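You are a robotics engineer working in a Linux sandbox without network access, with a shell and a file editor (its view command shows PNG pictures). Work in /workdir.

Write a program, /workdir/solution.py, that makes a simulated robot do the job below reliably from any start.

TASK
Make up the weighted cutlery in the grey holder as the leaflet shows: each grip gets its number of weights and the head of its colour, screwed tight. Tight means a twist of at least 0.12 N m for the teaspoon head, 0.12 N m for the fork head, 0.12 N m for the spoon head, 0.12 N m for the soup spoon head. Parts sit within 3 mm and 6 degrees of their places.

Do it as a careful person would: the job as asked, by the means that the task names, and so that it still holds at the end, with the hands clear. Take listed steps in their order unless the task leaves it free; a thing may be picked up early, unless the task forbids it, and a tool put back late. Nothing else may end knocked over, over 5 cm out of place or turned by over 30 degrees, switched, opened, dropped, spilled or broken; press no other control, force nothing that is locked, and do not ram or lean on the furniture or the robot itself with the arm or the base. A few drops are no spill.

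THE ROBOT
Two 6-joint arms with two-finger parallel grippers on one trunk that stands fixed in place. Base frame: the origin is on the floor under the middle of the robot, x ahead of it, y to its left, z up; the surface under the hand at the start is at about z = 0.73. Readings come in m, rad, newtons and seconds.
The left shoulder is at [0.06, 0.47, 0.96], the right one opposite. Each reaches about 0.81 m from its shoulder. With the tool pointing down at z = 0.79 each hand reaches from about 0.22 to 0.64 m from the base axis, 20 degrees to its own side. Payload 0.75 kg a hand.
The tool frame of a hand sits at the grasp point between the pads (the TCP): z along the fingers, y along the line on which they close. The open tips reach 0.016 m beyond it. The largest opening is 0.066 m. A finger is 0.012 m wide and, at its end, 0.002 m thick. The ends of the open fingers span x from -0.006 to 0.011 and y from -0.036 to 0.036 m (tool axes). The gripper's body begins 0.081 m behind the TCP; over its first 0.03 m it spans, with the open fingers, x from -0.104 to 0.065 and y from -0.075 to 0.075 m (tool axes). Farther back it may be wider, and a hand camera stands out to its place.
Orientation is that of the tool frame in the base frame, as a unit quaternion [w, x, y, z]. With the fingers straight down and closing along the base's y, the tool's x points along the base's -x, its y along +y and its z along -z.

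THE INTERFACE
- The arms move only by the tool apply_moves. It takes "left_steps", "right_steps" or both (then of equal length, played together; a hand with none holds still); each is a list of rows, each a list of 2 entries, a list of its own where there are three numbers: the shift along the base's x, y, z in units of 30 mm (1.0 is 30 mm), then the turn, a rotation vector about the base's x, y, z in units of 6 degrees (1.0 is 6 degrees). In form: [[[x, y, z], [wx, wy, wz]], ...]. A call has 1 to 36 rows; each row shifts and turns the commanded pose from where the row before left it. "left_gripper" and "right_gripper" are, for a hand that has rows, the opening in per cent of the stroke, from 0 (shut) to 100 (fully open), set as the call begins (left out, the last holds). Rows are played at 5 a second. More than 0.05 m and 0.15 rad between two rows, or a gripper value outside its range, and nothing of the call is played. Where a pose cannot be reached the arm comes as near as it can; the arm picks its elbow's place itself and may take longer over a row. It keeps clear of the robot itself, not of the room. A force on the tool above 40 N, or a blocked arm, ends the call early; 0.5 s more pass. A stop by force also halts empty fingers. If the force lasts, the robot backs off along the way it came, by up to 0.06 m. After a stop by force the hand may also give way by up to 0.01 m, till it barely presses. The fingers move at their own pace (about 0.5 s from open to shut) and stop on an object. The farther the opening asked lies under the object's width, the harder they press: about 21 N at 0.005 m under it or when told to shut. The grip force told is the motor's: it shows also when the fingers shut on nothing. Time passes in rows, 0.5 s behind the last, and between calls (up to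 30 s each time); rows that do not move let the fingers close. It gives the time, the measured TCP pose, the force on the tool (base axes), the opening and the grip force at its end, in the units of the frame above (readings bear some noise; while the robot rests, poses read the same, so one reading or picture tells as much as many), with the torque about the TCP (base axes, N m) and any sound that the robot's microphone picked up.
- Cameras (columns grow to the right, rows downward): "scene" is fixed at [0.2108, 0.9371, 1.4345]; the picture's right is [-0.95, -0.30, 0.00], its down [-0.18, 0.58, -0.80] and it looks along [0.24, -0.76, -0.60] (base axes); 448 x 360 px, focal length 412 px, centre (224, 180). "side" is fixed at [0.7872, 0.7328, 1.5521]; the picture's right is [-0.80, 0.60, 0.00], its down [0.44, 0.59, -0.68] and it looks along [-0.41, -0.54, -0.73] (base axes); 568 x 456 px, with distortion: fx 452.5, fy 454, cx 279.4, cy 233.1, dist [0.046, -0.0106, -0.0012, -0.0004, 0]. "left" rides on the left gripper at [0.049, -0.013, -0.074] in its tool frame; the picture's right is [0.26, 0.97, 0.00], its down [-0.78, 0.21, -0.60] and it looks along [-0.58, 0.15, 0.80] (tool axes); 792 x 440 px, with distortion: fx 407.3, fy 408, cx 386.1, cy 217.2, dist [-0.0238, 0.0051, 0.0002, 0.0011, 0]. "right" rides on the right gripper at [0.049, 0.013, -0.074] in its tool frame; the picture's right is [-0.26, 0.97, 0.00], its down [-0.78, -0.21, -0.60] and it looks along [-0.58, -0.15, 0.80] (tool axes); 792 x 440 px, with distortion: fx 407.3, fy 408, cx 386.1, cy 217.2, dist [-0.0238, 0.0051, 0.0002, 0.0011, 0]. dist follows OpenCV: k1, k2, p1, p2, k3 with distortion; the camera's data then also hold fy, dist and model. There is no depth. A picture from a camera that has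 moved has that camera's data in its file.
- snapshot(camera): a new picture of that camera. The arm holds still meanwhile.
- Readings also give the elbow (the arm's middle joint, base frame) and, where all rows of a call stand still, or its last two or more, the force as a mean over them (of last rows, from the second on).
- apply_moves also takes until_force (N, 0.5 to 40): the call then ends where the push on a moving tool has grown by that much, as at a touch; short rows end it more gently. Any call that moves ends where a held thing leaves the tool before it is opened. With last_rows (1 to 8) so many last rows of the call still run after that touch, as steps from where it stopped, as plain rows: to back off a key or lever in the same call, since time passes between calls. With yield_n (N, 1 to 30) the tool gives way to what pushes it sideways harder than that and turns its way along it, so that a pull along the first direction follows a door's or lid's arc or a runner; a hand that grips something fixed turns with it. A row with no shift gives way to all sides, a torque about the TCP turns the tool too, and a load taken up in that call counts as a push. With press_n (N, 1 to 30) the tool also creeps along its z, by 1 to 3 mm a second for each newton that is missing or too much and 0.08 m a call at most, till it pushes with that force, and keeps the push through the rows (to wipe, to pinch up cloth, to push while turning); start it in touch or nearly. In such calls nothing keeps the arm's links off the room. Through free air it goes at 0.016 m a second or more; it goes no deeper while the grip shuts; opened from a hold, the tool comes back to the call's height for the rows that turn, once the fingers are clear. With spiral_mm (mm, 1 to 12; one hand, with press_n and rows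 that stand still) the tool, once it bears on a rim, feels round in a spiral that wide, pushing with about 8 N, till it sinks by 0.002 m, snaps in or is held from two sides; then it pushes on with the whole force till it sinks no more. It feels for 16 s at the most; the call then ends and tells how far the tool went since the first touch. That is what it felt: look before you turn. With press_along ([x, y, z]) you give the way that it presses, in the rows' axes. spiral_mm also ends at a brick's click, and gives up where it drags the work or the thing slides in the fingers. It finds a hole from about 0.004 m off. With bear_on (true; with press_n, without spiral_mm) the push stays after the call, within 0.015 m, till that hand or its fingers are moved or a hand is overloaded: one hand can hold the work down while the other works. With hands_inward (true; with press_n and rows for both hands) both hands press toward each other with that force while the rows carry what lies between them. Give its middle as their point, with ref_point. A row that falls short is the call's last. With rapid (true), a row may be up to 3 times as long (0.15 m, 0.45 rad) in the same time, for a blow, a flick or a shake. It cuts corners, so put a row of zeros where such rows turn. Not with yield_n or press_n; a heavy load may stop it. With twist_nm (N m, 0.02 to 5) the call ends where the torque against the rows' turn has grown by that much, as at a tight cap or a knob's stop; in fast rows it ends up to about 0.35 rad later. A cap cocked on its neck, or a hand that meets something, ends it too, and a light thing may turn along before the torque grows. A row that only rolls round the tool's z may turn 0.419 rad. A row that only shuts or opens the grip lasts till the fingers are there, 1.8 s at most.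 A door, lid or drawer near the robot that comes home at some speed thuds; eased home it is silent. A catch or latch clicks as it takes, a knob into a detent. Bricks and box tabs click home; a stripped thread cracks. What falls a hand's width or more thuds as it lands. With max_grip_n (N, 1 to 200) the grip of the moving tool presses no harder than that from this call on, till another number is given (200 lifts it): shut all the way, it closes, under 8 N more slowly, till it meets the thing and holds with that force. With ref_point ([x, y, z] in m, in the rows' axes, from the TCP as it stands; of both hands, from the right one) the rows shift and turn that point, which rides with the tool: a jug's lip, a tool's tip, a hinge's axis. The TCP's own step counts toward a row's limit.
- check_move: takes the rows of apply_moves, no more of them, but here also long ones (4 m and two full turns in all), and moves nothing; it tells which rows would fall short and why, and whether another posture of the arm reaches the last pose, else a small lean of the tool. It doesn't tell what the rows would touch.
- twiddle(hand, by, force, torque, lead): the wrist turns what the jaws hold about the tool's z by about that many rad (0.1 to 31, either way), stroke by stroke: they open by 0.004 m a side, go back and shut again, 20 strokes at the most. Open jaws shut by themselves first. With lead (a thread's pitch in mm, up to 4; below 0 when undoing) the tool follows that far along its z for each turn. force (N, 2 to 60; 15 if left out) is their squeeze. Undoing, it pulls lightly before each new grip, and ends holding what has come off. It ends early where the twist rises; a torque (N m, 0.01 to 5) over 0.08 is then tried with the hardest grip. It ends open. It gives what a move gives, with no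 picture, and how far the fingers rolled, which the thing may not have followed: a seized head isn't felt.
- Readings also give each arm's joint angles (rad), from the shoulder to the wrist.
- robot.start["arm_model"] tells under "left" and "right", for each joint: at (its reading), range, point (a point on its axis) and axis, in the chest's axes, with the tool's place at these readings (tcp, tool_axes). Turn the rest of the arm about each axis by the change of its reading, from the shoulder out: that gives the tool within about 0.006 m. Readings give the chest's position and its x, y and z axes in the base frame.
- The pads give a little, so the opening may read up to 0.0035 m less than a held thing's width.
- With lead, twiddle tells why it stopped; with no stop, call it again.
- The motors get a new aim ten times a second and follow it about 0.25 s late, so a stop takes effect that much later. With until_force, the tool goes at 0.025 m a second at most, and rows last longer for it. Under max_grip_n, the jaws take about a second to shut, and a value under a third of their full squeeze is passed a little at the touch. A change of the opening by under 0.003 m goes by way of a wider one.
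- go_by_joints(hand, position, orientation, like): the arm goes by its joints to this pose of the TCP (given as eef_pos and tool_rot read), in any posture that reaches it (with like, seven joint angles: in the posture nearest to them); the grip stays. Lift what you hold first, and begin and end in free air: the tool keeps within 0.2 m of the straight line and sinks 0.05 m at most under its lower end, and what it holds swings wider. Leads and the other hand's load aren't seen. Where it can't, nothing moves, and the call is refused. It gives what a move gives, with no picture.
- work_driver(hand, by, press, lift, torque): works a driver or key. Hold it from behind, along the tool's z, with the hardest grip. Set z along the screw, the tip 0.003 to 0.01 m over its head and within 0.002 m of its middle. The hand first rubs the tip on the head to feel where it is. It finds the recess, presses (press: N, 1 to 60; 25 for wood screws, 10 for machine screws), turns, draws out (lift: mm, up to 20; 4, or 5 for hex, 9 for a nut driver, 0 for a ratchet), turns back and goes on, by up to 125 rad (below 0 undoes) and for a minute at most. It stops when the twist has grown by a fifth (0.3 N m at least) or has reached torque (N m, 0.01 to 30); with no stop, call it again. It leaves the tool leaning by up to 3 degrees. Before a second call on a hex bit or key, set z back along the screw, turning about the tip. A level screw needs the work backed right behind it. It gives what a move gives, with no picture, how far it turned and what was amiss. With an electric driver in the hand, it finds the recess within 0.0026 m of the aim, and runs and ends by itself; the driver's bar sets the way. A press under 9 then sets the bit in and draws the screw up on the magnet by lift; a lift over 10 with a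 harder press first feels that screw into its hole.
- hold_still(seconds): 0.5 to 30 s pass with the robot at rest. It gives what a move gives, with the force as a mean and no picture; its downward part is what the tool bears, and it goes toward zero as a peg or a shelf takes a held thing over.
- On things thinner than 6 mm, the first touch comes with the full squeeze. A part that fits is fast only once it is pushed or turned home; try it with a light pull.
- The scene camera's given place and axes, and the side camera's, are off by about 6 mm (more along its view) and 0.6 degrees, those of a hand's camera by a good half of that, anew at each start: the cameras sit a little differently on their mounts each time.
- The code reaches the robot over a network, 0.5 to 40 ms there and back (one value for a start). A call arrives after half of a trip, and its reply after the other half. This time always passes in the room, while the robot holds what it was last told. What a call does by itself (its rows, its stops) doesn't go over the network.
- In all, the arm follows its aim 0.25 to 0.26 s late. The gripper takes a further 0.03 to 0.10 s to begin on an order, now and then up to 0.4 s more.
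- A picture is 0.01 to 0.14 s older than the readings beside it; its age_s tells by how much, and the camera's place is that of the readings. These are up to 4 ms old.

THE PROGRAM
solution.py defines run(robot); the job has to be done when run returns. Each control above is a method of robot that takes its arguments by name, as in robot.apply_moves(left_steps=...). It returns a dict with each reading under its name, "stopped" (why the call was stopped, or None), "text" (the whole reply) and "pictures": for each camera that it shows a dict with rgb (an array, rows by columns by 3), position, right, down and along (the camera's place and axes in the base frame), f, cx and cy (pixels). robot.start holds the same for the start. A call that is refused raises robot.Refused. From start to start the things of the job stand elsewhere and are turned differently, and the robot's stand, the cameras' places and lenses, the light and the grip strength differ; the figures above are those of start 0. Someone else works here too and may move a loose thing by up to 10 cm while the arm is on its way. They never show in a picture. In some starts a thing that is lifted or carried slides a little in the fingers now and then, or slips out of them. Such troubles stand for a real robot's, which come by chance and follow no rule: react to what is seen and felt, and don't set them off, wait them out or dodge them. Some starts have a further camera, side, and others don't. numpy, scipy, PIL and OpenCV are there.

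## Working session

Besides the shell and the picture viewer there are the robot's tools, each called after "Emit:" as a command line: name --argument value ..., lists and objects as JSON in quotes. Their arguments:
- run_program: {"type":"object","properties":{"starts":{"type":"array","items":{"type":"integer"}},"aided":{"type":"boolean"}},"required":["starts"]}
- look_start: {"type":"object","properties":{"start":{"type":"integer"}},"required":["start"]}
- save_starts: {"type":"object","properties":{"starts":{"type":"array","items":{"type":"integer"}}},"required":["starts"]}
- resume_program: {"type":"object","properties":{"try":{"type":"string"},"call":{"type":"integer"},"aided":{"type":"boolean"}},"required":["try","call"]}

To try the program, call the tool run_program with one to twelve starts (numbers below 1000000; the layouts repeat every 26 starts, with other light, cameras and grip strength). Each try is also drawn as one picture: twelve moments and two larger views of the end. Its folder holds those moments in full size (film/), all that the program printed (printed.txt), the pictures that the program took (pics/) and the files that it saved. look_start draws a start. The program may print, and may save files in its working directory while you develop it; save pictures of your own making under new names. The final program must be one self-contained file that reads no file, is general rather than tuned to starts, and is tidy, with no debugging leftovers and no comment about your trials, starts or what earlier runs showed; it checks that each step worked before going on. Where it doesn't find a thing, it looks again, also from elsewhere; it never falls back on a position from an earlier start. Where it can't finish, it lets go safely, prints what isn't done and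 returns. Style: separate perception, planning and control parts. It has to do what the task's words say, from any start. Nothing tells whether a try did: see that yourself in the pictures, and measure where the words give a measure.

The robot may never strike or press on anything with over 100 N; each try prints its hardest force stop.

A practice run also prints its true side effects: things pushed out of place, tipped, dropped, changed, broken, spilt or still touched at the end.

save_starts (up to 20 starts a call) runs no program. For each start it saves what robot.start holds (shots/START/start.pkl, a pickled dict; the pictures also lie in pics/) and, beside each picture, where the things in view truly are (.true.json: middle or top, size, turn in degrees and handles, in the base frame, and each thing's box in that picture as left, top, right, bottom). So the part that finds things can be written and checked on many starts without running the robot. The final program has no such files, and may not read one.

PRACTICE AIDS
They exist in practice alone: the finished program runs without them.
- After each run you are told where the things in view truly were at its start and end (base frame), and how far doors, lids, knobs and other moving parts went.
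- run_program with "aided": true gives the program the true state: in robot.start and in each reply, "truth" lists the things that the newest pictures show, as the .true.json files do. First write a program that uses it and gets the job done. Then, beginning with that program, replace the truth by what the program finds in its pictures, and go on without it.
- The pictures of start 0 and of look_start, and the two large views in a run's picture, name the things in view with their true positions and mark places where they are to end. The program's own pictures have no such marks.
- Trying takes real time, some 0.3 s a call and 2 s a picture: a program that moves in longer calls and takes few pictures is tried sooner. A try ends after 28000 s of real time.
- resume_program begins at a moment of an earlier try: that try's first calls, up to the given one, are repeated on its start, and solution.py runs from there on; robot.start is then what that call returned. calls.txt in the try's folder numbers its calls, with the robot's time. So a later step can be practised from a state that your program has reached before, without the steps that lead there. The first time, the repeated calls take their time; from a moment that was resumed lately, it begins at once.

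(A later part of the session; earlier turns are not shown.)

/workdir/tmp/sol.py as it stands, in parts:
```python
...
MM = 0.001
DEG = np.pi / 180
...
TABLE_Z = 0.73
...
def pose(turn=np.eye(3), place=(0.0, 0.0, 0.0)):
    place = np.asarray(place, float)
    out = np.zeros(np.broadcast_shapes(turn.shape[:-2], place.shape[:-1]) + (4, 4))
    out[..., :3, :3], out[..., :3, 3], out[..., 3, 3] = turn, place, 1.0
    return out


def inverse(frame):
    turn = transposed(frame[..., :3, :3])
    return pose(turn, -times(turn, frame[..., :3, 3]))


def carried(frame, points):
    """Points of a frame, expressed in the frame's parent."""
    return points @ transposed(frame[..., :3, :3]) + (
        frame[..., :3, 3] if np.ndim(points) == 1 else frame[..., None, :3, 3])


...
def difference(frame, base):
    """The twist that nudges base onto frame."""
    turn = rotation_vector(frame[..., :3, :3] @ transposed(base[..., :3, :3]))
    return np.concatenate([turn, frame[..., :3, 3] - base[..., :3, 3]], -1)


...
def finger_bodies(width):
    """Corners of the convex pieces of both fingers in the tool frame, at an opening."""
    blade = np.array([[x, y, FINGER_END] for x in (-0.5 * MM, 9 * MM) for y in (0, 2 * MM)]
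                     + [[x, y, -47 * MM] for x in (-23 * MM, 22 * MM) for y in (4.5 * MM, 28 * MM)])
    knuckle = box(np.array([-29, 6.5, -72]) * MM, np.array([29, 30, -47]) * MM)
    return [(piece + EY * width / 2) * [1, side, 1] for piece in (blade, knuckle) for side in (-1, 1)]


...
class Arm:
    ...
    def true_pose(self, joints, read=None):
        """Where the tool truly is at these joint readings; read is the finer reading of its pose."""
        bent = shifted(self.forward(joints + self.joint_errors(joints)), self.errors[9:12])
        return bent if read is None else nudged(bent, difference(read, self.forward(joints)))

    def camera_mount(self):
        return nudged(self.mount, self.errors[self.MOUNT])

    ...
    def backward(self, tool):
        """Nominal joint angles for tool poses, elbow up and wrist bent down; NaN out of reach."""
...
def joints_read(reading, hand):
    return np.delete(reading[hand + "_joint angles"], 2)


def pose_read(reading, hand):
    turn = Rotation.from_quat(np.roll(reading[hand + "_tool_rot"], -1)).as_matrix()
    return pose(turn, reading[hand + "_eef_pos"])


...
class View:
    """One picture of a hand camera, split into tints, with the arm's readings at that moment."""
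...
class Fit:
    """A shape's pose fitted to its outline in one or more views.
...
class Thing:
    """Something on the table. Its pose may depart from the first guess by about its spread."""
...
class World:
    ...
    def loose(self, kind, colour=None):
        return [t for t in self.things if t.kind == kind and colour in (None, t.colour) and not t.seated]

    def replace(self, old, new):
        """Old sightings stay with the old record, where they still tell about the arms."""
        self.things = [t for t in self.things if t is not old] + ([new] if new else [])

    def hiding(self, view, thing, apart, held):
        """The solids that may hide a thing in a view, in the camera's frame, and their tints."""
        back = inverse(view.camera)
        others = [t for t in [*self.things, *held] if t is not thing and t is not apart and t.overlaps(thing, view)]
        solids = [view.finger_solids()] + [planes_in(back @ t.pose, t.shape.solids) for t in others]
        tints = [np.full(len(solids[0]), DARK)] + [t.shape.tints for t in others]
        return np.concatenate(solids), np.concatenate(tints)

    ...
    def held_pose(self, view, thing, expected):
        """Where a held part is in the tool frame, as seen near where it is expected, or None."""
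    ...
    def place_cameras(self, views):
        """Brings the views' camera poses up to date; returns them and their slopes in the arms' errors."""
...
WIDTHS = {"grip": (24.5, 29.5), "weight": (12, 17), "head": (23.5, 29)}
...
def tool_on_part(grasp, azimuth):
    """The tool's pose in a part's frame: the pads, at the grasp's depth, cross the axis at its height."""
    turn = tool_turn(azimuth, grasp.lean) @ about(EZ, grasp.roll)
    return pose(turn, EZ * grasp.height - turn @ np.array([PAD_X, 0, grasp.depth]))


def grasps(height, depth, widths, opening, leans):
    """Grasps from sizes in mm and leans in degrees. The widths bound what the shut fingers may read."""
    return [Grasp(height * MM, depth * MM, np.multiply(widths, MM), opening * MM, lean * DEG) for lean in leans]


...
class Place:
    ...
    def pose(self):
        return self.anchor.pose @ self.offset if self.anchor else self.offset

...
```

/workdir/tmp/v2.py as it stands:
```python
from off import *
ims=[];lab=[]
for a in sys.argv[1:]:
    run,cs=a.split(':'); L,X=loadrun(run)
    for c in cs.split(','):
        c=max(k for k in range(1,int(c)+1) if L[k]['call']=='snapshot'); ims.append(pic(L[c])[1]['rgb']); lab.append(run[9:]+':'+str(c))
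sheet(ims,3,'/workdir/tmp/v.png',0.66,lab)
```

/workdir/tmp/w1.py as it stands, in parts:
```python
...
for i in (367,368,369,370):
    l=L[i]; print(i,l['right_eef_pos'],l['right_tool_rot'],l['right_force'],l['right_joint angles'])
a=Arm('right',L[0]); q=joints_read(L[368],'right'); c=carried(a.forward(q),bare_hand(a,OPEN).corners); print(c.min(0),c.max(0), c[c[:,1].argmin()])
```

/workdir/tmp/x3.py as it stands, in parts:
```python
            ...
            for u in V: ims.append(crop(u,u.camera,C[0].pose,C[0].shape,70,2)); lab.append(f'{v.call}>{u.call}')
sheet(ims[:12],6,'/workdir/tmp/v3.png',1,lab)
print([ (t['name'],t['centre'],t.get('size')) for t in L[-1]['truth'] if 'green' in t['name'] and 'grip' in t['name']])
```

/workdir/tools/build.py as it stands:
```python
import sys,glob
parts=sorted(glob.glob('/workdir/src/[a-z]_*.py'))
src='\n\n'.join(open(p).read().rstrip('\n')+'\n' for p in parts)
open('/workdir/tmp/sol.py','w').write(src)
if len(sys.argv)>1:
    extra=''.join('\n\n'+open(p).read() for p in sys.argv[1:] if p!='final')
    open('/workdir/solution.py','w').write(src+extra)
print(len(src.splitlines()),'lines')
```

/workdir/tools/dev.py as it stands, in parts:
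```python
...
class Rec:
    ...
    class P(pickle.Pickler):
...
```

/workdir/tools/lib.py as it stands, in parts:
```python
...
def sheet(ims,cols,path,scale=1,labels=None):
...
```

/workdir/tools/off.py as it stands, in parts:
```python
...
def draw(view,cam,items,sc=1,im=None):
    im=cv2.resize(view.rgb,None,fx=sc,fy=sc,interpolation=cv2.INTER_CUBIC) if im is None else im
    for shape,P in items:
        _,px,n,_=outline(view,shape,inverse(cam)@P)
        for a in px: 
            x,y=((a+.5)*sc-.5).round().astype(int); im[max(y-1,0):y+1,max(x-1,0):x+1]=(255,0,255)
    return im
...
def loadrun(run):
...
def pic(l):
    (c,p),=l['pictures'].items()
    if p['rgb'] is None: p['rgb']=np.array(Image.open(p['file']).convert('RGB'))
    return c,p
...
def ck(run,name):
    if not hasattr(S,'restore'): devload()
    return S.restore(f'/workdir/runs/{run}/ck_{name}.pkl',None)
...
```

Emit:
run_program --starts '[26,28,32,33,36,41,44,47,50]' --aided true

```text
start 26: the program ran to its end; ended at 1274 s after 689 calls; force stops 0; side effects: none; picture: runs/027_start26/film.png
truly, at the start (base frame, m): cutlery grip middle [0.384, 0.183, 0.784], turned -23.0 degrees; grip weight middle [0.443, -0.228, 0.74], turned -121.0 degrees; cutlery grip middle [0.412, 0.318, 0.784], turned -119.0 degrees; grip weight middle [0.543, 0.236, 0.74], turned 174.0 degrees; grip weight middle [0.664, -0.188, 0.74], turned 42.0 degrees; cutlery grip middle [0.367, 0.127, 0.784], turned 34.0 degrees; grip weight middle [0.318, 0.426, 0.74], turned -53.0 degrees; grip weight middle [0.388, -0.041, 0.74], turned -118.0 degrees; grip weight middle [0.472, 0.529, 0.74], turned 69.0 degrees; cutlery grip middle [0.657, 0.439, 0.784], turned -129.0 degrees; grip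 weight middle [0.576, -0.228, 0.74], turned 152.0 degrees; grip weight middle [0.579, 0.275, 0.74], turned 40.0 degrees; grip weight middle [0.278, -0.163, 0.74], turned 180.0 degrees; grip weight middle [0.583, 0.157, 0.74], turned 173.0 degrees; teaspoon head middle [0.356, 0.03, 0.781], turned -52.0 degrees; fork head middle [0.561, 0.035, 0.799], turned -84.0 degrees
truly, at the end (base frame, m): cutlery grip middle [0.47, 0.224, 0.792], turned 90.0 degrees; grip weight middle [0.47, 0.025, 0.814], turned -74.0 degrees; cutlery grip middle [0.47, 0.158, 0.792], turned 178.0 degrees; grip weight middle [0.47, 0.092, 0.754], turned -29.0 degrees; grip weight middle [0.47, 0.026, 0.774], turned 54.0 degrees; cutlery grip middle [0.47, 0.092, 0.792], turned -3.0 degrees; grip weight middle [0.469, 0.159, 0.754], turned -67.0 degrees; grip weight middle [0.47, 0.092, 0.794], turned 171.0 degrees; grip weight middle [0.469, 0.224, 0.754], turned 13.0 degrees; cutlery grip middle [0.47, 0.026, 0.792], turned 178.0 degrees; grip weight middle [0.47, 0.157, 0.774], turned -49.0 degrees; grip weight middle [0.469, 0.026, 0.754], turned 21.0 degrees; grip weight middle [0.47, 0.092, 0.774], turned 121.0 degrees; teaspoon head middle [0.47, 0.224, 0.889], turned 155.0 degrees; fork head middle [0.47, 0.158, 0.899], turned -93.0 degrees; spoon head middle [0.47, 0.092, 0.898], turned 41.0 degrees
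Done.
real 2035 cpu 185 mem 220 setbacks 12

start 28: the program ran to its end; ended at 1182 s after 656 calls; force stops 0; side effects: none; picture: runs/027_start28/film.png
truly, at the start (base frame, m): cutlery grip middle [0.406, 0.216, 0.784], turned -126.0 degrees; grip weight middle [0.42, -0.095, 0.74], turned 137.0 degrees; cutlery grip middle [0.494, 0.286, 0.784], turned 40.0 degrees; grip weight middle [0.601, 0.011, 0.74], turned -40.0 degrees; grip weight middle [0.58, -0.072, 0.74], turned 71.0 degrees; cutlery grip middle [0.504, 0.35, 0.784], turned 10.0 degrees; grip weight middle [0.639, 0.309, 0.74], turned -49.0 degrees; grip weight middle [0.743, -0.413, 0.74], turned -120.0 degrees; grip weight middle [0.375, 0.124, 0.74], turned -160.0 degrees; cutlery grip middle [0.601, 0.065, 0.784], turned 109.0 degrees; grip weight middle [0.339, -0.124, 0.74], turned 68.0 degrees; grip weight middle [0.563, 0.12, 0.74], turned 11.0 degrees; grip weight middle [0.368, -0.24, 0.74], turned -124.0 degrees; grip weight middle [0.437, 0.046, 0.74], turned -29.0 degrees; teaspoon head middle [0.517, -0.211, 0.781], turned -88.0 degrees; fork head middle [0.591, -0.143, 0.799], turned -93.0 degrees
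truly, at the end (base frame, m): cutlery grip middle [0.521, 0.124, 0.792], turned -90.0 degrees; cutlery grip middle [0.521, 0.058, 0.792], turned 90.0 degrees; grip weight middle [0.521, -0.009, 0.794], turned -114.0 degrees; grip weight middle [0.522, -0.008, 0.774], turned 106.0 degrees; cutlery grip middle [0.521, -0.008, 0.792], turned -90.0 degrees; grip weight middle [0.52, 0.124, 0.754], turned -71.0 degrees; grip weight middle [0.52, -0.074, 0.814], turned -51.0 degrees; cutlery grip middle [0.52, -0.074, 0.792], turned -91.0 degrees; grip weight middle [0.519, -0.074, 0.774], turned 58.0 degrees; grip weight middle [0.521, 0.058, 0.774], turned -63.0 degrees; grip weight middle [0.519, -0.074, 0.794], turned 146.0 degrees; grip weight middle [0.521, -0.008, 0.754], turned -29.0 degrees; teaspoon head middle [0.521, 0.124, 0.889], turned -57.0 degrees; fork head middle [0.521, 0.058, 0.899], turned -108.0 degrees; spoon head middle [0.521, -0.008, 0.898], turned 50.0 degrees; soup spoon head middle [0.52, -0.074, 0.894], turned -52.0 degrees
Done.
real 1925 cpu 160 mem 224 setbacks 11

start 32: the program ran to its end; ended at 1549 s after 847 calls; force stops 0; side effects: none; picture: runs/027_start32/film.png
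truly, at the start (base frame, m): cutlery grip middle [0.397, 0.319, 0.784], turned 174.0 degrees; grip weight middle [0.666, -0.207, 0.74], turned -81.0 degrees; cutlery grip middle [0.397, 0.401, 0.784], turned -22.0 degrees; grip weight middle [0.469, 0.256, 0.74], turned 149.0 degrees; grip weight middle [0.358, -0.053, 0.74], turned 84.0 degrees; cutlery grip middle [0.333, 0.023, 0.784], turned 167.0 degrees; grip weight middle [0.543, 0.056, 0.74], turned -87.0 degrees; grip weight middle [0.339, -0.253, 0.74], turned -36.0 degrees; grip weight middle [0.54, 0.354, 0.74], turned -81.0 degrees; cutlery grip middle [0.526, 0.204, 0.784], turned 103.0 degrees; grip weight middle [0.627, -0.212, 0.74], turned 34.0 degrees; grip weight middle [0.308, 0.276, 0.74], turned -150.0 degrees; grip weight middle [0.538, -0.056, 0.74], turned 155.0 degrees; grip weight middle [0.495, 0.427, 0.74], turned -11.0 degrees; teaspoon head middle [0.389, 0.028, 0.781], turned -105.0 degrees; fork head middle [0.527, -0.186, 0.799], turned -83.0 degrees
truly, at the end (base frame, m): cutlery grip middle [0.469, 0.125, 0.792], turned 90.0 degrees; grip weight middle [0.666, -0.207, 0.74], turned -81.0 degrees; cutlery grip middle [0.349, -0.159, 0.784], turned -94.0 degrees; grip weight middle [0.469, 0.256, 0.74], turned 149.0 degrees; grip weight middle [0.358, -0.053, 0.74], turned 84.0 degrees; cutlery grip middle [0.333, 0.023, 0.784], turned 167.0 degrees; grip weight middle [0.471, 0.053, 0.746], turned 102.0 degrees; grip weight middle [0.339, -0.253, 0.74], turned -36.0 degrees; grip weight middle [0.54, 0.354, 0.74], turned -81.0 degrees; cutlery grip middle [0.526, 0.204, 0.784], turned 103.0 degrees; grip weight middle [0.627, -0.212, 0.74], turned 34.0 degrees; grip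 weight middle [0.308, 0.276, 0.74], turned -150.0 degrees; grip weight middle [0.36, -0.025, 0.738], turned 18.0 degrees; grip weight middle [0.495, 0.427, 0.74], turned -11.0 degrees; teaspoon head middle [0.323, -0.034, 0.74], turned -37.0 degrees; fork head middle [0.527, -0.186, 0.799], turned -83.0 degrees
Stopped: the green grip does not go in
Not done: the green grip is not seated; the blue grip is not seated; the red grip is not seated; the yellow grip has 0 of 1 weights; the green grip has 0 of 2 weights; the blue grip has 0 of 3 weights; the red grip has 0 of 4 weights; the yellow head is not screwed tight; the green head is not screwed tight; the blue head is not screwed tight; the red head is not screwed tight
real 2513 cpu 199 mem 220 setbacks 10

start 33: the program ran to its end; ended at 1223 s after 676 calls; force stops 1, the hardest at 42 N; side effects: none; picture: runs/027_start33/film.png
truly, at the start (base frame, m): cutlery grip middle [0.401, 0.175, 0.784], turned -114.0 degrees; grip weight middle [0.422, -0.219, 0.74], turned 57.0 degrees; cutlery grip middle [0.507, 0.371, 0.784], turned 30.0 degrees; grip weight middle [0.476, 0.183, 0.74], turned 19.0 degrees; grip weight middle [0.602, -0.462, 0.74], turned -21.0 degrees; cutlery grip middle [0.519, -0.156, 0.784], turned -90.0 degrees; grip weight middle [0.554, 0.235, 0.74], turned 99.0 degrees; grip weight middle [0.39, -0.002, 0.74], turned -127.0 degrees; grip weight middle [0.381, 0.1, 0.74], turned -90.0 degrees; cutlery grip middle [0.54, 0.464, 0.784], turned 16.0 degrees; grip weight middle [0.591, 0.067, 0.74], turned 64.0 degrees; grip weight middle [0.578, -0.031, 0.74], turned -81.0 degrees; grip weight middle [0.349, -0.034, 0.74], turned -33.0 degrees; grip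 weight middle [0.517, 0.042, 0.74], turned -43.0 degrees; teaspoon head middle [0.657, -0.282, 0.781], turned -17.0 degrees; fork head middle [0.578, -0.179, 0.799], turned -87.0 degrees
truly, at the end (base frame, m): cutlery grip middle [0.47, 0.074, 0.792], turned -90.0 degrees; cutlery grip middle [0.47, 0.008, 0.792], turned -91.0 degrees; grip weight middle [0.471, 0.074, 0.754], turned 37.0 degrees; grip weight middle [0.47, -0.124, 0.814], turned -13.0 degrees; cutlery grip middle [0.47, -0.057, 0.792], turned -90.0 degrees; grip weight middle [0.471, 0.007, 0.754], turned 143.0 degrees; grip weight middle [0.47, -0.057, 0.794], turned -149.0 degrees; grip weight middle [0.471, 0.008, 0.774], turned -169.0 degrees; cutlery grip middle [0.47, -0.124, 0.792], turned 178.0 degrees; grip weight middle [0.469, -0.058, 0.754], turned 55.0 degrees; grip weight middle [0.47, -0.058, 0.774], turned -56.0 degrees; grip weight middle [0.469, -0.124, 0.774], turned 51.0 degrees; teaspoon head middle [0.47, 0.074, 0.889], turned -176.0 degrees; fork head middle [0.47, 0.008, 0.899], turned -176.0 degrees; spoon head middle [0.47, -0.057, 0.898], turned 142.0 degrees; soup spoon head middle [0.47, -0.124, 0.894], turned -164.0 degrees
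Done.
real 1974 cpu 162 mem 218 setbacks 9

start 36: the program ran to its end; ended at 651 s after 360 calls; force stops 0; side effects: none; picture: runs/027_start36/film.png
truly, at the start (base frame, m): cutlery grip middle [0.452, 0.405, 0.784], turned 92.0 degrees; grip weight middle [0.666, -0.115, 0.74], turned 124.0 degrees; cutlery grip middle [0.332, 0.414, 0.784], turned -171.0 degrees; grip weight middle [0.624, 0.383, 0.74], turned 161.0 degrees; grip weight middle [0.381, 0.041, 0.74], turned 82.0 degrees; cutlery grip middle [0.57, 0.077, 0.784], turned 69.0 degrees; grip weight middle [0.329, 0.101, 0.74], turned -102.0 degrees; grip weight middle [0.336, -0.039, 0.74], turned -96.0 degrees; grip weight middle [0.376, 0.13, 0.74], turned -43.0 degrees; cutlery grip middle [0.571, 0.475, 0.784], turned 175.0 degrees; grip weight middle [0.612, 0.122, 0.74], turned -133.0 degrees; grip weight middle [0.651, 0.341, 0.74], turned -27.0 degrees; grip weight middle [0.447, -0.104, 0.74], turned 158.0 degrees; grip weight middle [0.627, 0.187, 0.74], turned -104.0 degrees; teaspoon head middle [0.53, -0.289, 0.781], turned -172.0 degrees; fork head middle [0.587, -0.043, 0.799], turned -108.0 degrees
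truly, at the end (base frame, m): cutlery grip middle [0.52, 0.224, 0.792], turned 89.0 degrees; grip weight middle [0.666, -0.115, 0.74], turned 124.0 degrees; cutlery grip middle [0.52, 0.158, 0.792], turned -180.0 degrees; grip weight middle [0.519, 0.224, 0.754], turned 162.0 degrees; grip weight middle [0.381, 0.041, 0.74], turned 82.0 degrees; cutlery grip middle [0.52, 0.092, 0.792], turned 90.0 degrees; grip weight middle [0.521, 0.094, 0.85], turned -173.0 degrees; grip weight middle [0.336, -0.039, 0.74], turned -96.0 degrees; grip weight middle [0.52, 0.092, 0.754], turned -23.0 degrees; cutlery grip middle [0.52, 0.026, 0.792], turned 90.0 degrees; grip weight middle [0.307, -0.158, 0.74], turned -119.0 degrees; grip weight middle [0.521, 0.159, 0.754], turned -58.0 degrees; grip weight middle [0.447, -0.104, 0.74], turned 158.0 degrees; grip weight middle [0.519, 0.158, 0.774], turned 35.0 degrees; teaspoon head middle [0.53, -0.289, 0.781], turned -172.0 degrees; fork head middle [0.587, -0.043, 0.799], turned -108.0 degrees
Stopped: things have shifted by the brass weight
Not done: the blue grip has 1 of 3 weights; the red grip has 0 of 4 weights; the yellow head is not screwed tight; the green head is not screwed tight; the blue head is not screwed tight; the red head is not screwed tight
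real 1114 cpu 96 mem 215 setbacks 9

start 41: the program ran to its end; ended at 1119 s after 611 calls; force stops 0; side effects: none; picture: runs/027_start41/film.png
truly, at the start (base frame, m): cutlery grip middle [0.499, 0.295, 0.784], turned -31.0 degrees; grip weight middle [0.751, -0.274, 0.74], turned -32.0 degrees; cutlery grip middle [0.592, -0.014, 0.784], turned -29.0 degrees; grip weight middle [0.539, -0.009, 0.74], turned 172.0 degrees; grip weight middle [0.602, -0.107, 0.74], turned -156.0 degrees; cutlery grip middle [0.653, 0.407, 0.784], turned 38.0 degrees; grip weight middle [0.504, 0.147, 0.74], turned -164.0 degrees; grip weight middle [0.53, -0.409, 0.74], turned 160.0 degrees; grip weight middle [0.631, 0.356, 0.74], turned 68.0 degrees; cutlery grip middle [0.365, 0.116, 0.784], turned 143.0 degrees; grip weight middle [0.393, -0.065, 0.74], turned -47.0 degrees; grip weight middle [0.607, 0.21, 0.74], turned -180.0 degrees; grip weight middle [0.566, -0.515, 0.74], turned -2.0 degrees; grip weight middle [0.381, 0.334, 0.74], turned -19.0 degrees; teaspoon head middle [0.382, -0.117, 0.781], turned 43.0 degrees; fork head middle [0.48, -0.28, 0.799], turned -92.0 degrees
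truly, at the end (base frame, m): cutlery grip middle [0.471, 0.074, 0.792], turned 0.0 degrees; grip weight middle [0.47, -0.124, 0.754], turned 49.0 degrees; cutlery grip middle [0.47, 0.008, 0.792], turned -3.0 degrees; grip weight middle [0.471, -0.058, 0.774], turned 119.0 degrees; cutlery grip middle [0.47, -0.058, 0.792], turned -90.0 degrees; grip weight middle [0.471, -0.058, 0.754], turned -126.0 degrees; grip weight middle [0.47, -0.123, 0.774], turned -170.0 degrees; grip weight middle [0.471, 0.074, 0.754], turned 80.0 degrees; cutlery grip middle [0.47, -0.124, 0.792], turned -180.0 degrees; grip weight middle [0.471, -0.058, 0.794], turned -82.0 degrees; grip weight middle [0.471, 0.008, 0.774], turned 146.0 degrees; grip weight middle [0.469, -0.124, 0.794], turned 9.0 degrees; grip weight middle [0.47, 0.007, 0.754], turned -174.0 degrees; teaspoon head middle [0.471, 0.074, 0.889], turned 14.0 degrees; fork head middle [0.47, 0.008, 0.899], turned -146.0 degrees; spoon head middle [0.47, -0.058, 0.898], turned -10.0 degrees
Done.
real 1893 cpu 176 mem 221 setbacks 8

start 44: the program ran to its end; ended at 1258 s after 686 calls; force stops 1, the hardest at 40 N; side effects: none; picture: runs/027_start44/film.png
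truly, at the start (base frame, m): cutlery grip middle [0.558, 0.336, 0.784], turned -22.0 degrees; grip weight middle [0.581, 0.083, 0.74], turned 63.0 degrees; cutlery grip middle [0.523, 0.392, 0.784], turned 83.0 degrees; grip weight middle [0.459, 0.241, 0.74], turned -48.0 degrees; grip weight middle [0.537, -0.243, 0.74], turned 101.0 degrees; cutlery grip middle [0.634, 0.263, 0.784], turned 125.0 degrees; grip weight middle [0.686, 0.361, 0.74], turned 81.0 degrees; grip weight middle [0.507, -0.168, 0.74], turned -57.0 degrees; grip weight middle [0.576, 0.015, 0.74], turned 11.0 degrees; cutlery grip middle [0.367, 0.208, 0.784], turned 138.0 degrees; grip weight middle [0.444, -0.037, 0.74], turned 12.0 degrees; grip weight middle [0.283, 0.353, 0.74], turned 178.0 degrees; grip weight middle [0.338, -0.012, 0.74], turned 138.0 degrees; grip weight middle [0.498, 0.486, 0.74], turned 107.0 degrees; teaspoon head middle [0.451, 0.021, 0.781], turned -153.0 degrees; fork head middle [0.598, -0.133, 0.799], turned -83.0 degrees
truly, at the end (base frame, m): cutlery grip middle [0.52, 0.174, 0.792], turned -4.0 degrees; cutlery grip middle [0.52, 0.108, 0.792], turned 89.0 degrees; grip weight middle [0.52, 0.043, 0.754], turned 16.0 degrees; grip weight middle [0.521, -0.024, 0.794], turned 117.0 degrees; cutlery grip middle [0.52, 0.042, 0.792], turned 178.0 degrees; grip weight middle [0.52, 0.107, 0.754], turned 92.0 degrees; grip weight middle [0.521, -0.025, 0.814], turned -62.0 degrees; grip weight middle [0.52, -0.025, 0.774], turned -33.0 degrees; cutlery grip middle [0.52, -0.024, 0.792], turned 178.0 degrees; grip weight middle [0.521, 0.108, 0.774], turned -92.0 degrees; grip weight middle [0.519, 0.042, 0.794], turned 167.0 degrees; grip weight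 middle [0.52, 0.174, 0.754], turned 97.0 degrees; teaspoon head middle [0.52, 0.174, 0.889], turned 103.0 degrees; fork head middle [0.52, 0.108, 0.899], turned 62.0 degrees; spoon head middle [0.52, 0.042, 0.898], turned -134.0 degrees; soup spoon head middle [0.52, -0.024, 0.894], turned -106.0 degrees
Done.
real 2060 cpu 178 mem 224 setbacks 11

start 47: the program ran to its end; ended at 1113 s after 628 calls; force stops 0; side effects: none; picture: runs/027_start47/film.png
truly, at the start (base frame, m): cutlery grip middle [0.463, 0.246, 0.784], turned -87.0 degrees; grip weight middle [0.386, 0.029, 0.74], turned -119.0 degrees; cutlery grip middle [0.678, 0.495, 0.784], turned -143.0 degrees; grip weight middle [0.54, 0.131, 0.74], turned 42.0 degrees; grip weight middle [0.557, -0.084, 0.74], turned 100.0 degrees; cutlery grip middle [0.593, 0.087, 0.784], turned 1.0 degrees; grip weight middle [0.617, 0.478, 0.74], turned 142.0 degrees; grip weight middle [0.624, -0.117, 0.74], turned 48.0 degrees; grip weight middle [0.372, 0.176, 0.74], turned 147.0 degrees; cutlery grip middle [0.308, 0.218, 0.784], turned -65.0 degrees; grip weight middle [0.536, 0.052, 0.74], turned 124.0 degrees; grip weight middle [0.495, 0.338, 0.74], turned 47.0 degrees; grip weight middle [0.52, -0.408, 0.74], turned 77.0 degrees; grip weight middle [0.638, 0.138, 0.74], turned 78.0 degrees; teaspoon head middle [0.329, -0.176, 0.781], turned -26.0 degrees; fork head middle [0.483, -0.122, 0.799], turned -88.0 degrees
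truly, at the end (base frame, m): cutlery grip middle [0.47, 0.174, 0.792], turned -90.0 degrees; grip weight middle [0.47, 0.042, 0.794], turned -129.0 degrees; cutlery grip middle [0.47, 0.109, 0.792], turned -180.0 degrees; grip weight middle [0.471, 0.042, 0.774], turned 82.0 degrees; grip weight middle [0.47, -0.023, 0.814], turned 99.0 degrees; cutlery grip middle [0.47, 0.042, 0.792], turned 0.0 degrees; grip weight middle [0.469, 0.174, 0.754], turned 123.0 degrees; grip weight middle [0.469, -0.025, 0.774], turned 97.0 degrees; grip weight middle [0.47, 0.109, 0.774], turned -153.0 degrees; cutlery grip middle [0.47, -0.024, 0.792], turned 0.0 degrees; grip weight middle [0.47, -0.023, 0.754], turned 81.0 degrees; grip weight middle [0.47, 0.11, 0.754], turned 8.0 degrees; grip weight middle [0.469, -0.024, 0.794], turned 127.0 degrees; grip weight middle [0.47, 0.042, 0.754], turned 55.0 degrees; teaspoon head middle [0.47, 0.174, 0.889], turned -75.0 degrees; fork head middle [0.47, 0.109, 0.899], turned -95.0 degrees
Done.
real 1830 cpu 164 mem 224 setbacks 6

start 50: the program ran to its end; ended at 1140 s after 618 calls; force stops 0; side effects: none; picture: runs/027_start50/film.png
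truly, at the start (base frame, m): cutlery grip middle [0.458, 0.411, 0.784], turned -6.0 degrees; grip weight middle [0.527, -0.127, 0.74], turned -167.0 degrees; cutlery grip middle [0.349, 0.299, 0.784], turned 158.0 degrees; grip weight middle [0.457, 0.363, 0.74], turned -82.0 degrees; grip weight middle [0.428, -0.237, 0.74], turned 47.0 degrees; cutlery grip middle [0.413, 0.272, 0.784], turned 142.0 degrees; grip weight middle [0.581, 0.213, 0.74], turned -119.0 degrees; grip weight middle [0.691, -0.268, 0.74], turned -174.0 degrees; grip weight middle [0.35, 0.161, 0.74], turned 44.0 degrees; cutlery grip middle [0.409, 0.175, 0.784], turned -98.0 degrees; grip weight middle [0.394, -0.19, 0.74], turned -2.0 degrees; grip weight middle [0.66, 0.138, 0.74], turned -128.0 degrees; grip weight middle [0.516, -0.3, 0.74], turned 131.0 degrees; grip weight middle [0.511, 0.363, 0.74], turned 139.0 degrees; teaspoon head middle [0.625, 0.058, 0.781], turned -14.0 degrees; fork head middle [0.59, -0.111, 0.799], turned -90.0 degrees
truly, at the end (base frame, m): cutlery grip middle [0.521, 0.174, 0.792], turned 0.0 degrees; grip weight middle [0.521, -0.025, 0.794], turned 82.0 degrees; cutlery grip middle [0.52, 0.108, 0.792], turned 179.0 degrees; grip weight middle [0.521, 0.107, 0.754], turned 148.0 degrees; grip weight middle [0.52, -0.023, 0.754], turned 7.0 degrees; cutlery grip middle [0.52, 0.042, 0.792], turned 89.0 degrees; grip weight middle [0.52, 0.108, 0.774], turned -58.0 degrees; grip weight middle [0.521, -0.024, 0.774], turned -153.0 degrees; grip weight middle [0.52, 0.042, 0.774], turned -76.0 degrees; cutlery grip middle [0.52, -0.024, 0.792], turned 91.0 degrees; grip weight middle [0.52, 0.043, 0.794], turned 91.0 degrees; grip weight middle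 [0.52, 0.041, 0.754], turned -167.0 degrees; teaspoon head middle [0.521, 0.174, 0.889], turned 57.0 degrees; fork head middle [0.52, 0.108, 0.899], turned 10.0 degrees; spoon head middle [0.648, -0.038, 0.741], turned -125.0 degrees; soup spoon head middle [0.413, -0.224, 0.742], turned 91.0 degrees
Stopped: there is no way to bring the blue head
Not done: the blue head is not screwed tight; the red head is not screwed tight
real 1838 cpu 200 mem 224 setbacks 14
```

```bash
cd /workdir; grep "SETBACK\|STOP\|DROP\|RIM\|bore\|MISSING" runs/027_start{32,36,50}/notes.txt | grep -v "torque grew\|was stopped" | sed 's/runs.027_start//; s/.notes.txt//' | cut -c1-100 | awk '!(/^32/ && ++n>12)'; grep -c DROP runs/027_*/notes.txt | tr '\n' ' '; grep -B3 -A2 "limit at" runs/027_start{33,44}/notes.txt | cut -c14-150
```

```text
32:[46] DROP brass weight [0.48 0.06 0.9 ]
32:[54] MISSING 1 ['grey holder', 'red grip', 'red head', 'green grip', 'green head', 'blue grip', '
32:[75] MISSING 1 ['grey holder', 'red grip', 'red head', 'green grip', 'green head', 'blue grip', '
32:[97] MISSING 1 ['grey holder', 'red grip', 'red head', 'green grip', 'green head', 'blue grip', '
32:[130] DROP brass weight [0.41 0.08 0.89]
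32:[139] MISSING 3 ['grey holder', 'red grip', 'red head', 'green grip', 'green head', 'blue grip', 
32:[160] MISSING 3 ['grey holder', 'red grip', 'red head', 'green grip', 'green head', 'blue grip', 
32:[292] SETBACK the green grip does not go in None
32:[358] SETBACK the green grip does not go in None
32:[425] SETBACK the green grip does not go in None
32:[500] SETBACK the green grip does not go in None
32:[567] SETBACK the green grip does not go in None
36:[176] DROP brass weight [0.63 0.38 0.78]
36:[271] SETBACK the brass weight is not where it was [0.33 0.1  0.74]
36:[287] DROP brass weight [0.39 0.16 0.91]
36:[297] SETBACK the brass weight is not where it was [0.39 0.16 0.74]
36:[306] SETBACK things have shifted by the brass weight None
36:[308] SETBACK things have shifted by the brass weight None
36:[310] SETBACK things have shifted by the brass weight None
36:[312] SETBACK things have shifted by the brass weight None
36:[335] SETBACK the weight has not dropped down the bore None
36:[335] MISSING 1 ['grey holder', 'red head', 'green head', 'blue head', 'wood rack', 'yellow head'
50:[177] DROP brass weight [0.5  0.32 0.9 ]
50:[235] DROP brass weight [0.41 0.11 0.9 ]
50:[360] DROP brass weight [ 0.52 -0.3   0.84]
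50:[416] SETBACK things have shifted by the brass weight None
50:[440] SETBACK the brass weight is not where it was [ 0.35 -0.1   0.74]
50:[447] MISSING 1 ['grey holder', 'green head', 'blue head', 'wood rack', 'yellow head', 'yellow gr
50:[510] SETBACK things have shifted by the green head None
50:[567] DROP blue head [ 0.53 -0.04  0.91]
50:[575] SETBACK there is no way to bring the blue head [ 0.62 -0.01  0.74]
50:[581] SETBACK there is no way to bring the blue head [ 0.62 -0.01  0.75]
50:[587] SETBACK there is no way to bring the blue head [ 0.62 -0.01  0.75]
50:[593] SETBACK there is no way to bring the blue head [ 0.62 -0.01  0.75]
50:[599] SETBACK there is no way to bring the blue head [ 0.62 -0.01  0.75]
50:[605] SETBACK there is no way to bring the blue head [ 0.62 -0.01  0.75]
50:[611] SETBACK there is no way to bring the blue head [ 0.62 -0.01  0.75]
runs/027_start26/notes.txt:6 runs/027_start28/notes.txt:4 runs/027_start32/notes.txt:2 runs/027_start33/notes.txt:6 runs/027_start36/notes.txt:2 runs/027_start41/notes.txt:6 runs/027_start44/notes.txt:6 runs/027_start47/notes.txt:6 runs/027_start50/notes.txt:4 t33/notes.txt-[571] SETBACK the arm was stopped on its way [0.3  0.05 0.9 ]
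t33/notes.txt-[577] PLAN yellow head [ 0.33 -0.03] right lean 38 [0.33 0.06]
t33/notes.txt-[582] arrive [ 0.49  0.36 -0.64  4.03 -1.95  3.35]
t33/notes.txt:[591] STOP stopped in row 1 (right hand): the force on the tool passed its limit at 42 N (the readings are from after the s
t33/notes.txt-[592] pick yellow head [-0.27 -0.07  1.86 -5.27  4.97  1.76] width 0.0329
t33/notes.txt-[594] SETBACK the yellow head was not gripped [ 0.33 -0.05  0.74]

t44/notes.txt-[472] CHECKPOINT weight_red3
t44/notes.txt-[472] PLAN brass weight [ 0.58 -0.28] right lean 21 [ 0.35 -0.01]
t44/notes.txt-[477] arrive [ 0.6  -1.74  0.42 10.42  2.44 19.57]
t44/notes.txt:[482] STOP stopped in row 4 (right hand): the force on the tool passed its limit at 40 N (the readings are from after the s
t44/notes.txt-[483] SETBACK the hand was stopped [ 0.59 -0.26  0.77]
t44/notes.txt-[490] PLAN brass weight [ 0.58 -0.28] right lean 21 [ 0.35 -0.01]
```

```bash
cd /workdir && awk '{n=substr($1,2)+0; if(n>=266 && n<=362) print}' runs/027_start36/notes.txt | cut -c1-125; ./py tmp/v2.py 027_start36:271,297,306,308,322,335
```

```text
[267] shows 3475 0
[267] CHECKPOINT weight_blue1
[267] PLAN brass weight [0.33 0.1 ] left lean 10 direct
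[271] SETBACK the brass weight is not where it was [0.33 0.1  0.74]
[278] PLAN brass weight [0.34 0.19] left lean 10 direct
[281] arrive [ 0.6   0.36 -0.03 -2.27  2.7   0.67]
[283] pick brass weight [-0.23 -0.56 -0.08  1.75 -0.89  1.08] width 0.0143
[285] held [ 0.14 -0.9  -0.02  0.13 -0.19 -0.74]
[287] DROP brass weight [0.39 0.16 0.91]
[289] SETBACK the arm was stopped on its way [0.42 0.14 0.91]
[295] PLAN brass weight [0.39 0.16] left lean 12 direct
[297] SETBACK the brass weight is not where it was [0.39 0.16 0.74]
[304] PLAN brass weight [0.39 0.16] left lean 14 direct
[306] SETBACK things have shifted by the brass weight None
[306] PLAN brass weight [0.39 0.16] left lean 16 direct
[308] SETBACK things have shifted by the brass weight None
[308] PLAN brass weight [0.39 0.16] left lean 13 direct
[310] SETBACK things have shifted by the brass weight None
[310] PLAN brass weight [0.39 0.16] left lean 12 direct
[312] SETBACK things have shifted by the brass weight None
[312] PLAN brass weight [0.38 0.16] left lean 9 direct
[315] arrive [-0.21  0.54 -0.16 -2.12  1.33  0.87]
[317] pick brass weight [-0.51 -0.04 -0.09  0.19 -0.47  1.07] width 0.0145
[319] held [ -0.52 -38.08  -0.25 -13.55   0.72   1.88]
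[323] held [ 0.49  0.32  0.2  -0.6   0.28  1.32]
[323] anchor [-0.01  0.03  0.27  0.07  0.03 -0.  ] [-0.02  0.03  0.01 -0.14 -0.16 -0.14]
[324] arrive [-0.17  0.09  0.07 -1.19  1.56 10.28]
[332] in 0.1808 -0.3831 6 [-1.25  0.07 -6.38] [-0.13  0.59  0.37] [1.1, -0.1, 2.0]
[333] open []
[335] shows 2563 0.6403
[335] SETBACK the weight has not dropped down the bore None
[335] MISSING 1 ['grey holder', 'red head', 'green head', 'blue head', 'wood rack', 'yellow head', 'yellow grip', 'green grip
[356] PLAN brass weight [0.52 0.09] left lean 10 direct
```

View /workdir/tmp/v.png

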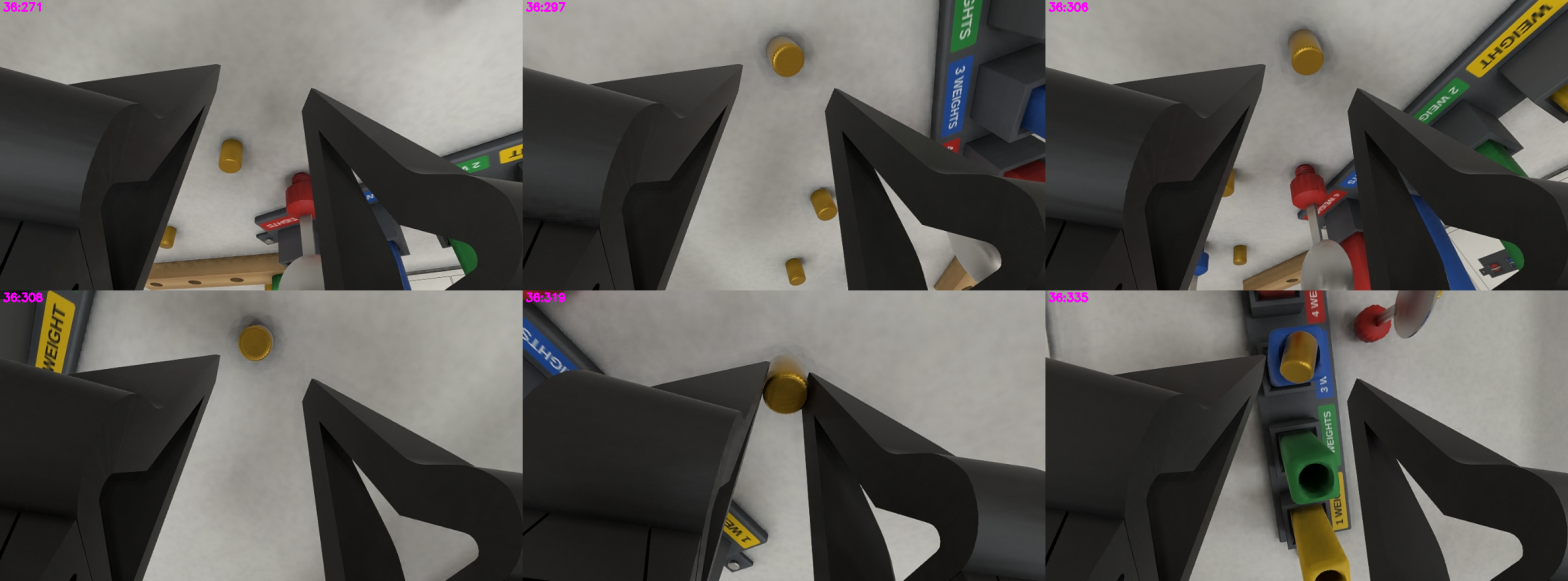

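```bash
cd /workdir && awk '{n=substr($1,2)+0; if(n>=545 && n<=576) print}' runs/027_start50/notes.txt | cut -c1-125;  awk '{n=substr($1,2)+0; if(n>=565 && n<=622) print}' runs/027_start33/notes.txt | cut -c1-125; awk '{n=substr($1,2)+0; if(n>=472 && n<=505) print}' runs/027_start44/notes.txt | cut -c1-125; ./py tmp/v2.py 027_start50:565,571,573 027_start33:581,596 027_start44:476,485,487,494
```

```text
[548] held [ 0.34 -0.46 -0.16 -0.17 -0.15  0.16]
[548] anchor [ 0.18  0.31  0.15  0.16 -0.05 -0.02] [-0.03  0.01 -0.02  0.05 -0.06  0.07]
[549] arrive [ 0.65 -0.29  0.2   0.49 -0.26  7.93]
[550] in 0.528 0.4042 7 [-2.22  0.71 -6.6 ] [0.82 0.54 0.21] [-2.6, 0.9, 5.4]
[552] open []
[554] confirm yellow head True [-0.38 -0.14  0.    0.13  0.91  0.42]
[554] CHECKPOINT on_yellow
[554] CHECKPOINT head_yellow
[554] PLAN blue head [ 0.42 -0.37] right lean 46 direct
[559] arrive [-0.2  -0.74 -0.34  2.    0.92  4.32]
[563] pick blue head [-0.06 -0.08 -0.07 -1.7   2.14 -1.45] width 0.0264
[565] held None
[567] DROP blue head [ 0.53 -0.04  0.91]
[569] SETBACK the arm was stopped on its way [ 0.53 -0.01  0.92]
[575] SETBACK there is no way to bring the blue head [ 0.62 -0.01  0.74]
[565] arrive [-0.41  0.47 -0.22 -0.7  -0.12 -0.49]
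[566] pick yellow head [-0.59  0.19 -0.03 -0.72 -2.07 -1.37] width 0.0263
[568] held [-0.02 -1.94  0.28  0.68 -0.08 -1.45]
[569] DROP yellow head [0.3  0.05 0.88]
[571] SETBACK the arm was stopped on its way [0.3  0.05 0.9 ]
[577] PLAN yellow head [ 0.33 -0.03] right lean 38 [0.33 0.06]
[582] arrive [ 0.49  0.36 -0.64  4.03 -1.95  3.35]
[591] STOP stopped in row 1 (right hand): the force on the tool passed its limit at 42 N (the readings are from after the sto
[592] pick yellow head [-0.27 -0.07  1.86 -5.27  4.97  1.76] width 0.0329
[594] SETBACK the yellow head was not gripped [ 0.33 -0.05  0.74]
[601] PLAN yellow head [ 0.33 -0.03] right lean 37 [0.33 0.06]
[604] SETBACK things have shifted by the yellow head None
[604] PLAN yellow head [ 0.32 -0.04] right lean 42 [0.33 0.06]
[607] arrive [-0.22  0.21  0.14 -0.62 -0.62  2.6 ]
[611] pick yellow head [ 0.28  0.39 -0.78  1.34  1.02 -0.81] width 0.0263
[613] held [-0.05  0.5   0.12  1.15  0.32 -0.51]
[617] held [-0.04  0.13  0.1   0.03  0.01  0.19]
[618] arrive [-0.21 -0.01  0.02 -0.78 -1.    6.42]
[622] in 1.028 1.226 0 [1.52 1.72 1.23] [ 0.48  1.25 -2.12] [-2.3, -2.8, 6.2]
[472] shows 3502 0
[472] CHECKPOINT weight_red3
[472] PLAN brass weight [ 0.58 -0.28] right lean 21 [ 0.35 -0.01]
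[477] arrive [ 0.6  -1.74  0.42 10.42  2.44 19.57]
[482] STOP stopped in row 4 (right hand): the force on the tool passed its limit at 40 N (the readings are from after the sto
[483] SETBACK the hand was stopped [ 0.59 -0.26  0.77]
[490] PLAN brass weight [ 0.58 -0.28] right lean 21 [ 0.35 -0.01]
[495] arrive [-0.09 -0.11 -0.07  0.14  1.39  3.31]
[499] pick brass weight [-0.31 -0.27  0.46  0.58  1.69 -0.5 ] width 0.0191
[501] held [ 0.13 -0.01 -0.48 -0.94 -0.57  1.55]
[505] held [ 0.01 -0.26 -0.03  1.52  1.02 -3.19]
```

View /workdir/tmp/v.png

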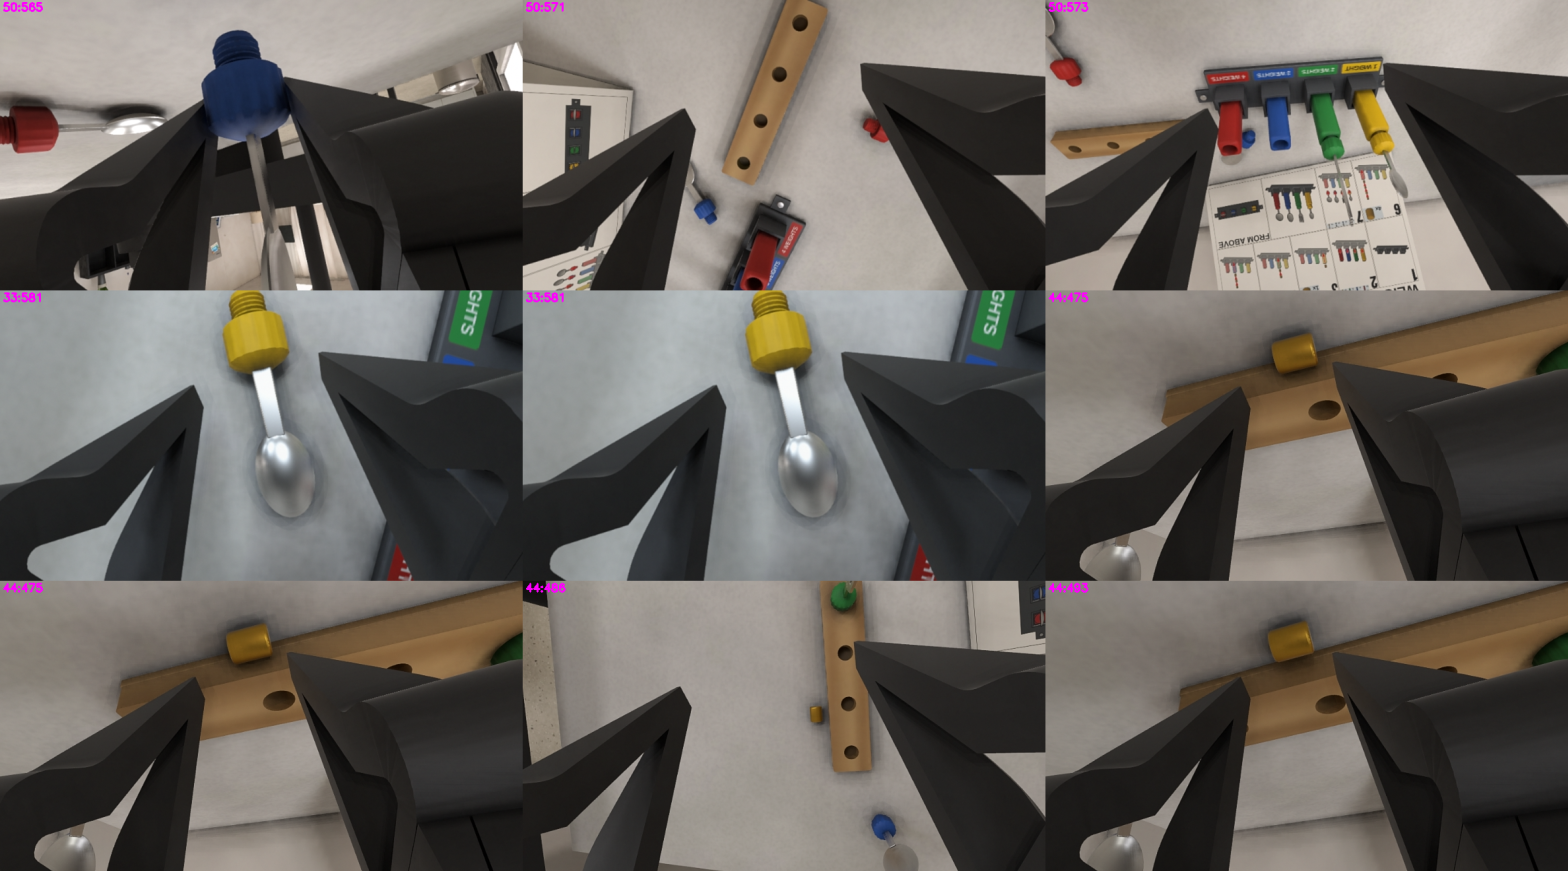

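```bash
cd /workdir && awk '{n=substr($1,2)+0; if(n>=355 && n<=470) print}' runs/027_start50/notes.txt | grep "PLAN\|SETB\|DROP\|MISS" | cut -c1-110; cat > tmp/x4.py <<'EOF'
from off import *
L,X=loadrun('027_start33'); w=ck('027_start33','survey')[0].world; a=w.arms['right']
for i in range(581,594):
    l=L[i]; P=a.true_pose(a.backward(pose_read(l,'right'))); print(i,l['call'],P[:3,3]*1000,l['right_force'],'low %.1f'%((carried(P,np.concatenate(finger_bodies(l['right_grip_width'])))[:,2].min()-TABLE_Z)*1000),np.round(joints_read(l,'right'),3)*1000)
L,X=loadrun('027_start50'); w=ck('027_start50','head_yellow')[0].world
cam,p=pic(L[565]); v=View(w.arms[cam],L[565],p); w.place_cameras([v])
for t in w.loose('head','blue'): w.replace(t,None)
g=grasps(26,8,WIDTHS['head'],40,[46])[0]; e=inverse(tool_on_part(g,0.0))
th=Thing('head','blue',pose()); s=w.held_pose(v,th,e); print(s)
camera=v.arm.camera_mount(); probe=Thing('head','blue',v.camera@inverse(camera)@e); sights=[(v,camera,w.hiding(v,probe,None,()))]
f=Fit(th.shape,e,np.r_[np.array([.7,2,.7])*DEG,np.array([1.2,.7,1.2])*MM],sights,2*MM); print(f.quality,f.matched,f.expected,difference(f.pose,e)*U)
im=draw(v,camera,[(th.shape,f.pose)],1); pal=np.array([[255,255,255],[0,0,0],[255,0,0],[255,200,0],[0,200,0],[0,0,255],[150,100,50]],np.uint8)
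sheet([im,pal[v.tints]],2,'/workdir/tmp/v3.png',1,['a','b'])
EOF
./py tmp/x4.py;  ./py tmp/v2.py 027_start50:357,364,366,368,416,430,440,442,444
```

```text
[360] DROP brass weight [ 0.52 -0.3   0.84]
[362] SETBACK the arm was stopped on its way [ 0.52 -0.3   0.87]
[369] PLAN brass weight [ 0.53 -0.12] right lean 10 [ 0.35 -0.1 ]
[390] PLAN brass weight [ 0.35 -0.1 ] right lean 20 direct
[412] PLAN brass weight [ 0.57 -0.3 ] right lean 7 [ 0.35 -0.1 ]
[416] SETBACK things have shifted by the brass weight None
[416] PLAN brass weight [ 0.56 -0.3 ] right lean 18 [ 0.35 -0.1 ]
[438] PLAN brass weight [ 0.35 -0.1 ] right lean 20 direct
[440] SETBACK the brass weight is not where it was [ 0.35 -0.1   0.74]
[447] MISSING 1 ['grey holder', 'green head', 'blue head', 'wood rack', 'yellow head', 'yellow grip', 'green g
[469] PLAN brass weight [ 0.35 -0.1 ] right lean 20 direct
581 snapshot [345.74 -83.92 777.27] [-1.0, -0.5, 1.9] low 29.8 [ 709.  621. 1848. 1110.  654.  766.]
582 apply_moves [343.66 -60.64 750.52] [-5.5, -10.7, 14.4] low 1.3 [ 761.  702. 1833. 1328.  559.  555.]
583 apply_moves [344.41 -58.26 750.12] [-1.9, -4.7, 6.3] low 1.2 [ 761.  709. 1833. 1365.  562.  538.]
584 apply_moves [336.44 -54.66 750.05] [-3.3, -3.1, 3.4] low 1.5 [ 771.  712. 1827. 1351.  585.  548.]
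585 apply_moves [336.63 -54.56 749.95] [-4.0, -5.9, 10.3] low 1.5 [ 770.  714. 1826. 1351.  585.  550.]
586 apply_moves [336.83 -54.65 749.66] [-4.2, -7.0, 13.8] low 1.3 [ 768.  716. 1824. 1351.  590.  557.]
587 apply_moves [336.49 -54.26 749.94] [-4.0, -5.0, 16.8] low 1.3 [ 777.  710. 1822. 1323.  574.  574.]
588 apply_moves [335.92 -53.57 750.41] [-4.8, -3.5, 19.3] low 1.0 [ 787.  703. 1820. 1288.  555.  574.]
589 apply_moves [336.13 -53.37 750.51] [-6.6, -7.6, 26.2] low 1.0 [ 787.  703. 1820. 1293.  553.  569.]
590 apply_moves [336.13 -53.47 750.31] [-8.2, -7.9, 27.2] low 1.0 [ 787.  703. 1820. 1292.  553.  576.]
591 apply_moves [334.23 -53.95 748.72] [1.3, -0.6, 1.1] low 1.3 [ 787.  707. 1820. 1286.  559.  578.]
592 go_by_joints [334.33 -53.75 748.92] [1.1, 1.3, -1.2] low 1.5 [ 787.  707. 1820. 1290.  559.  572.]
593 apply_moves [336.64 -53.37 750.92] [2.0, 1.6, -0.3] low 1.6 [ 784.  705. 1819. 1297.  559.  569.]
None
0.4367816091954023 [38] [87] [-0.02  0.15  0.1   1.2   0.11 -4.23]
```

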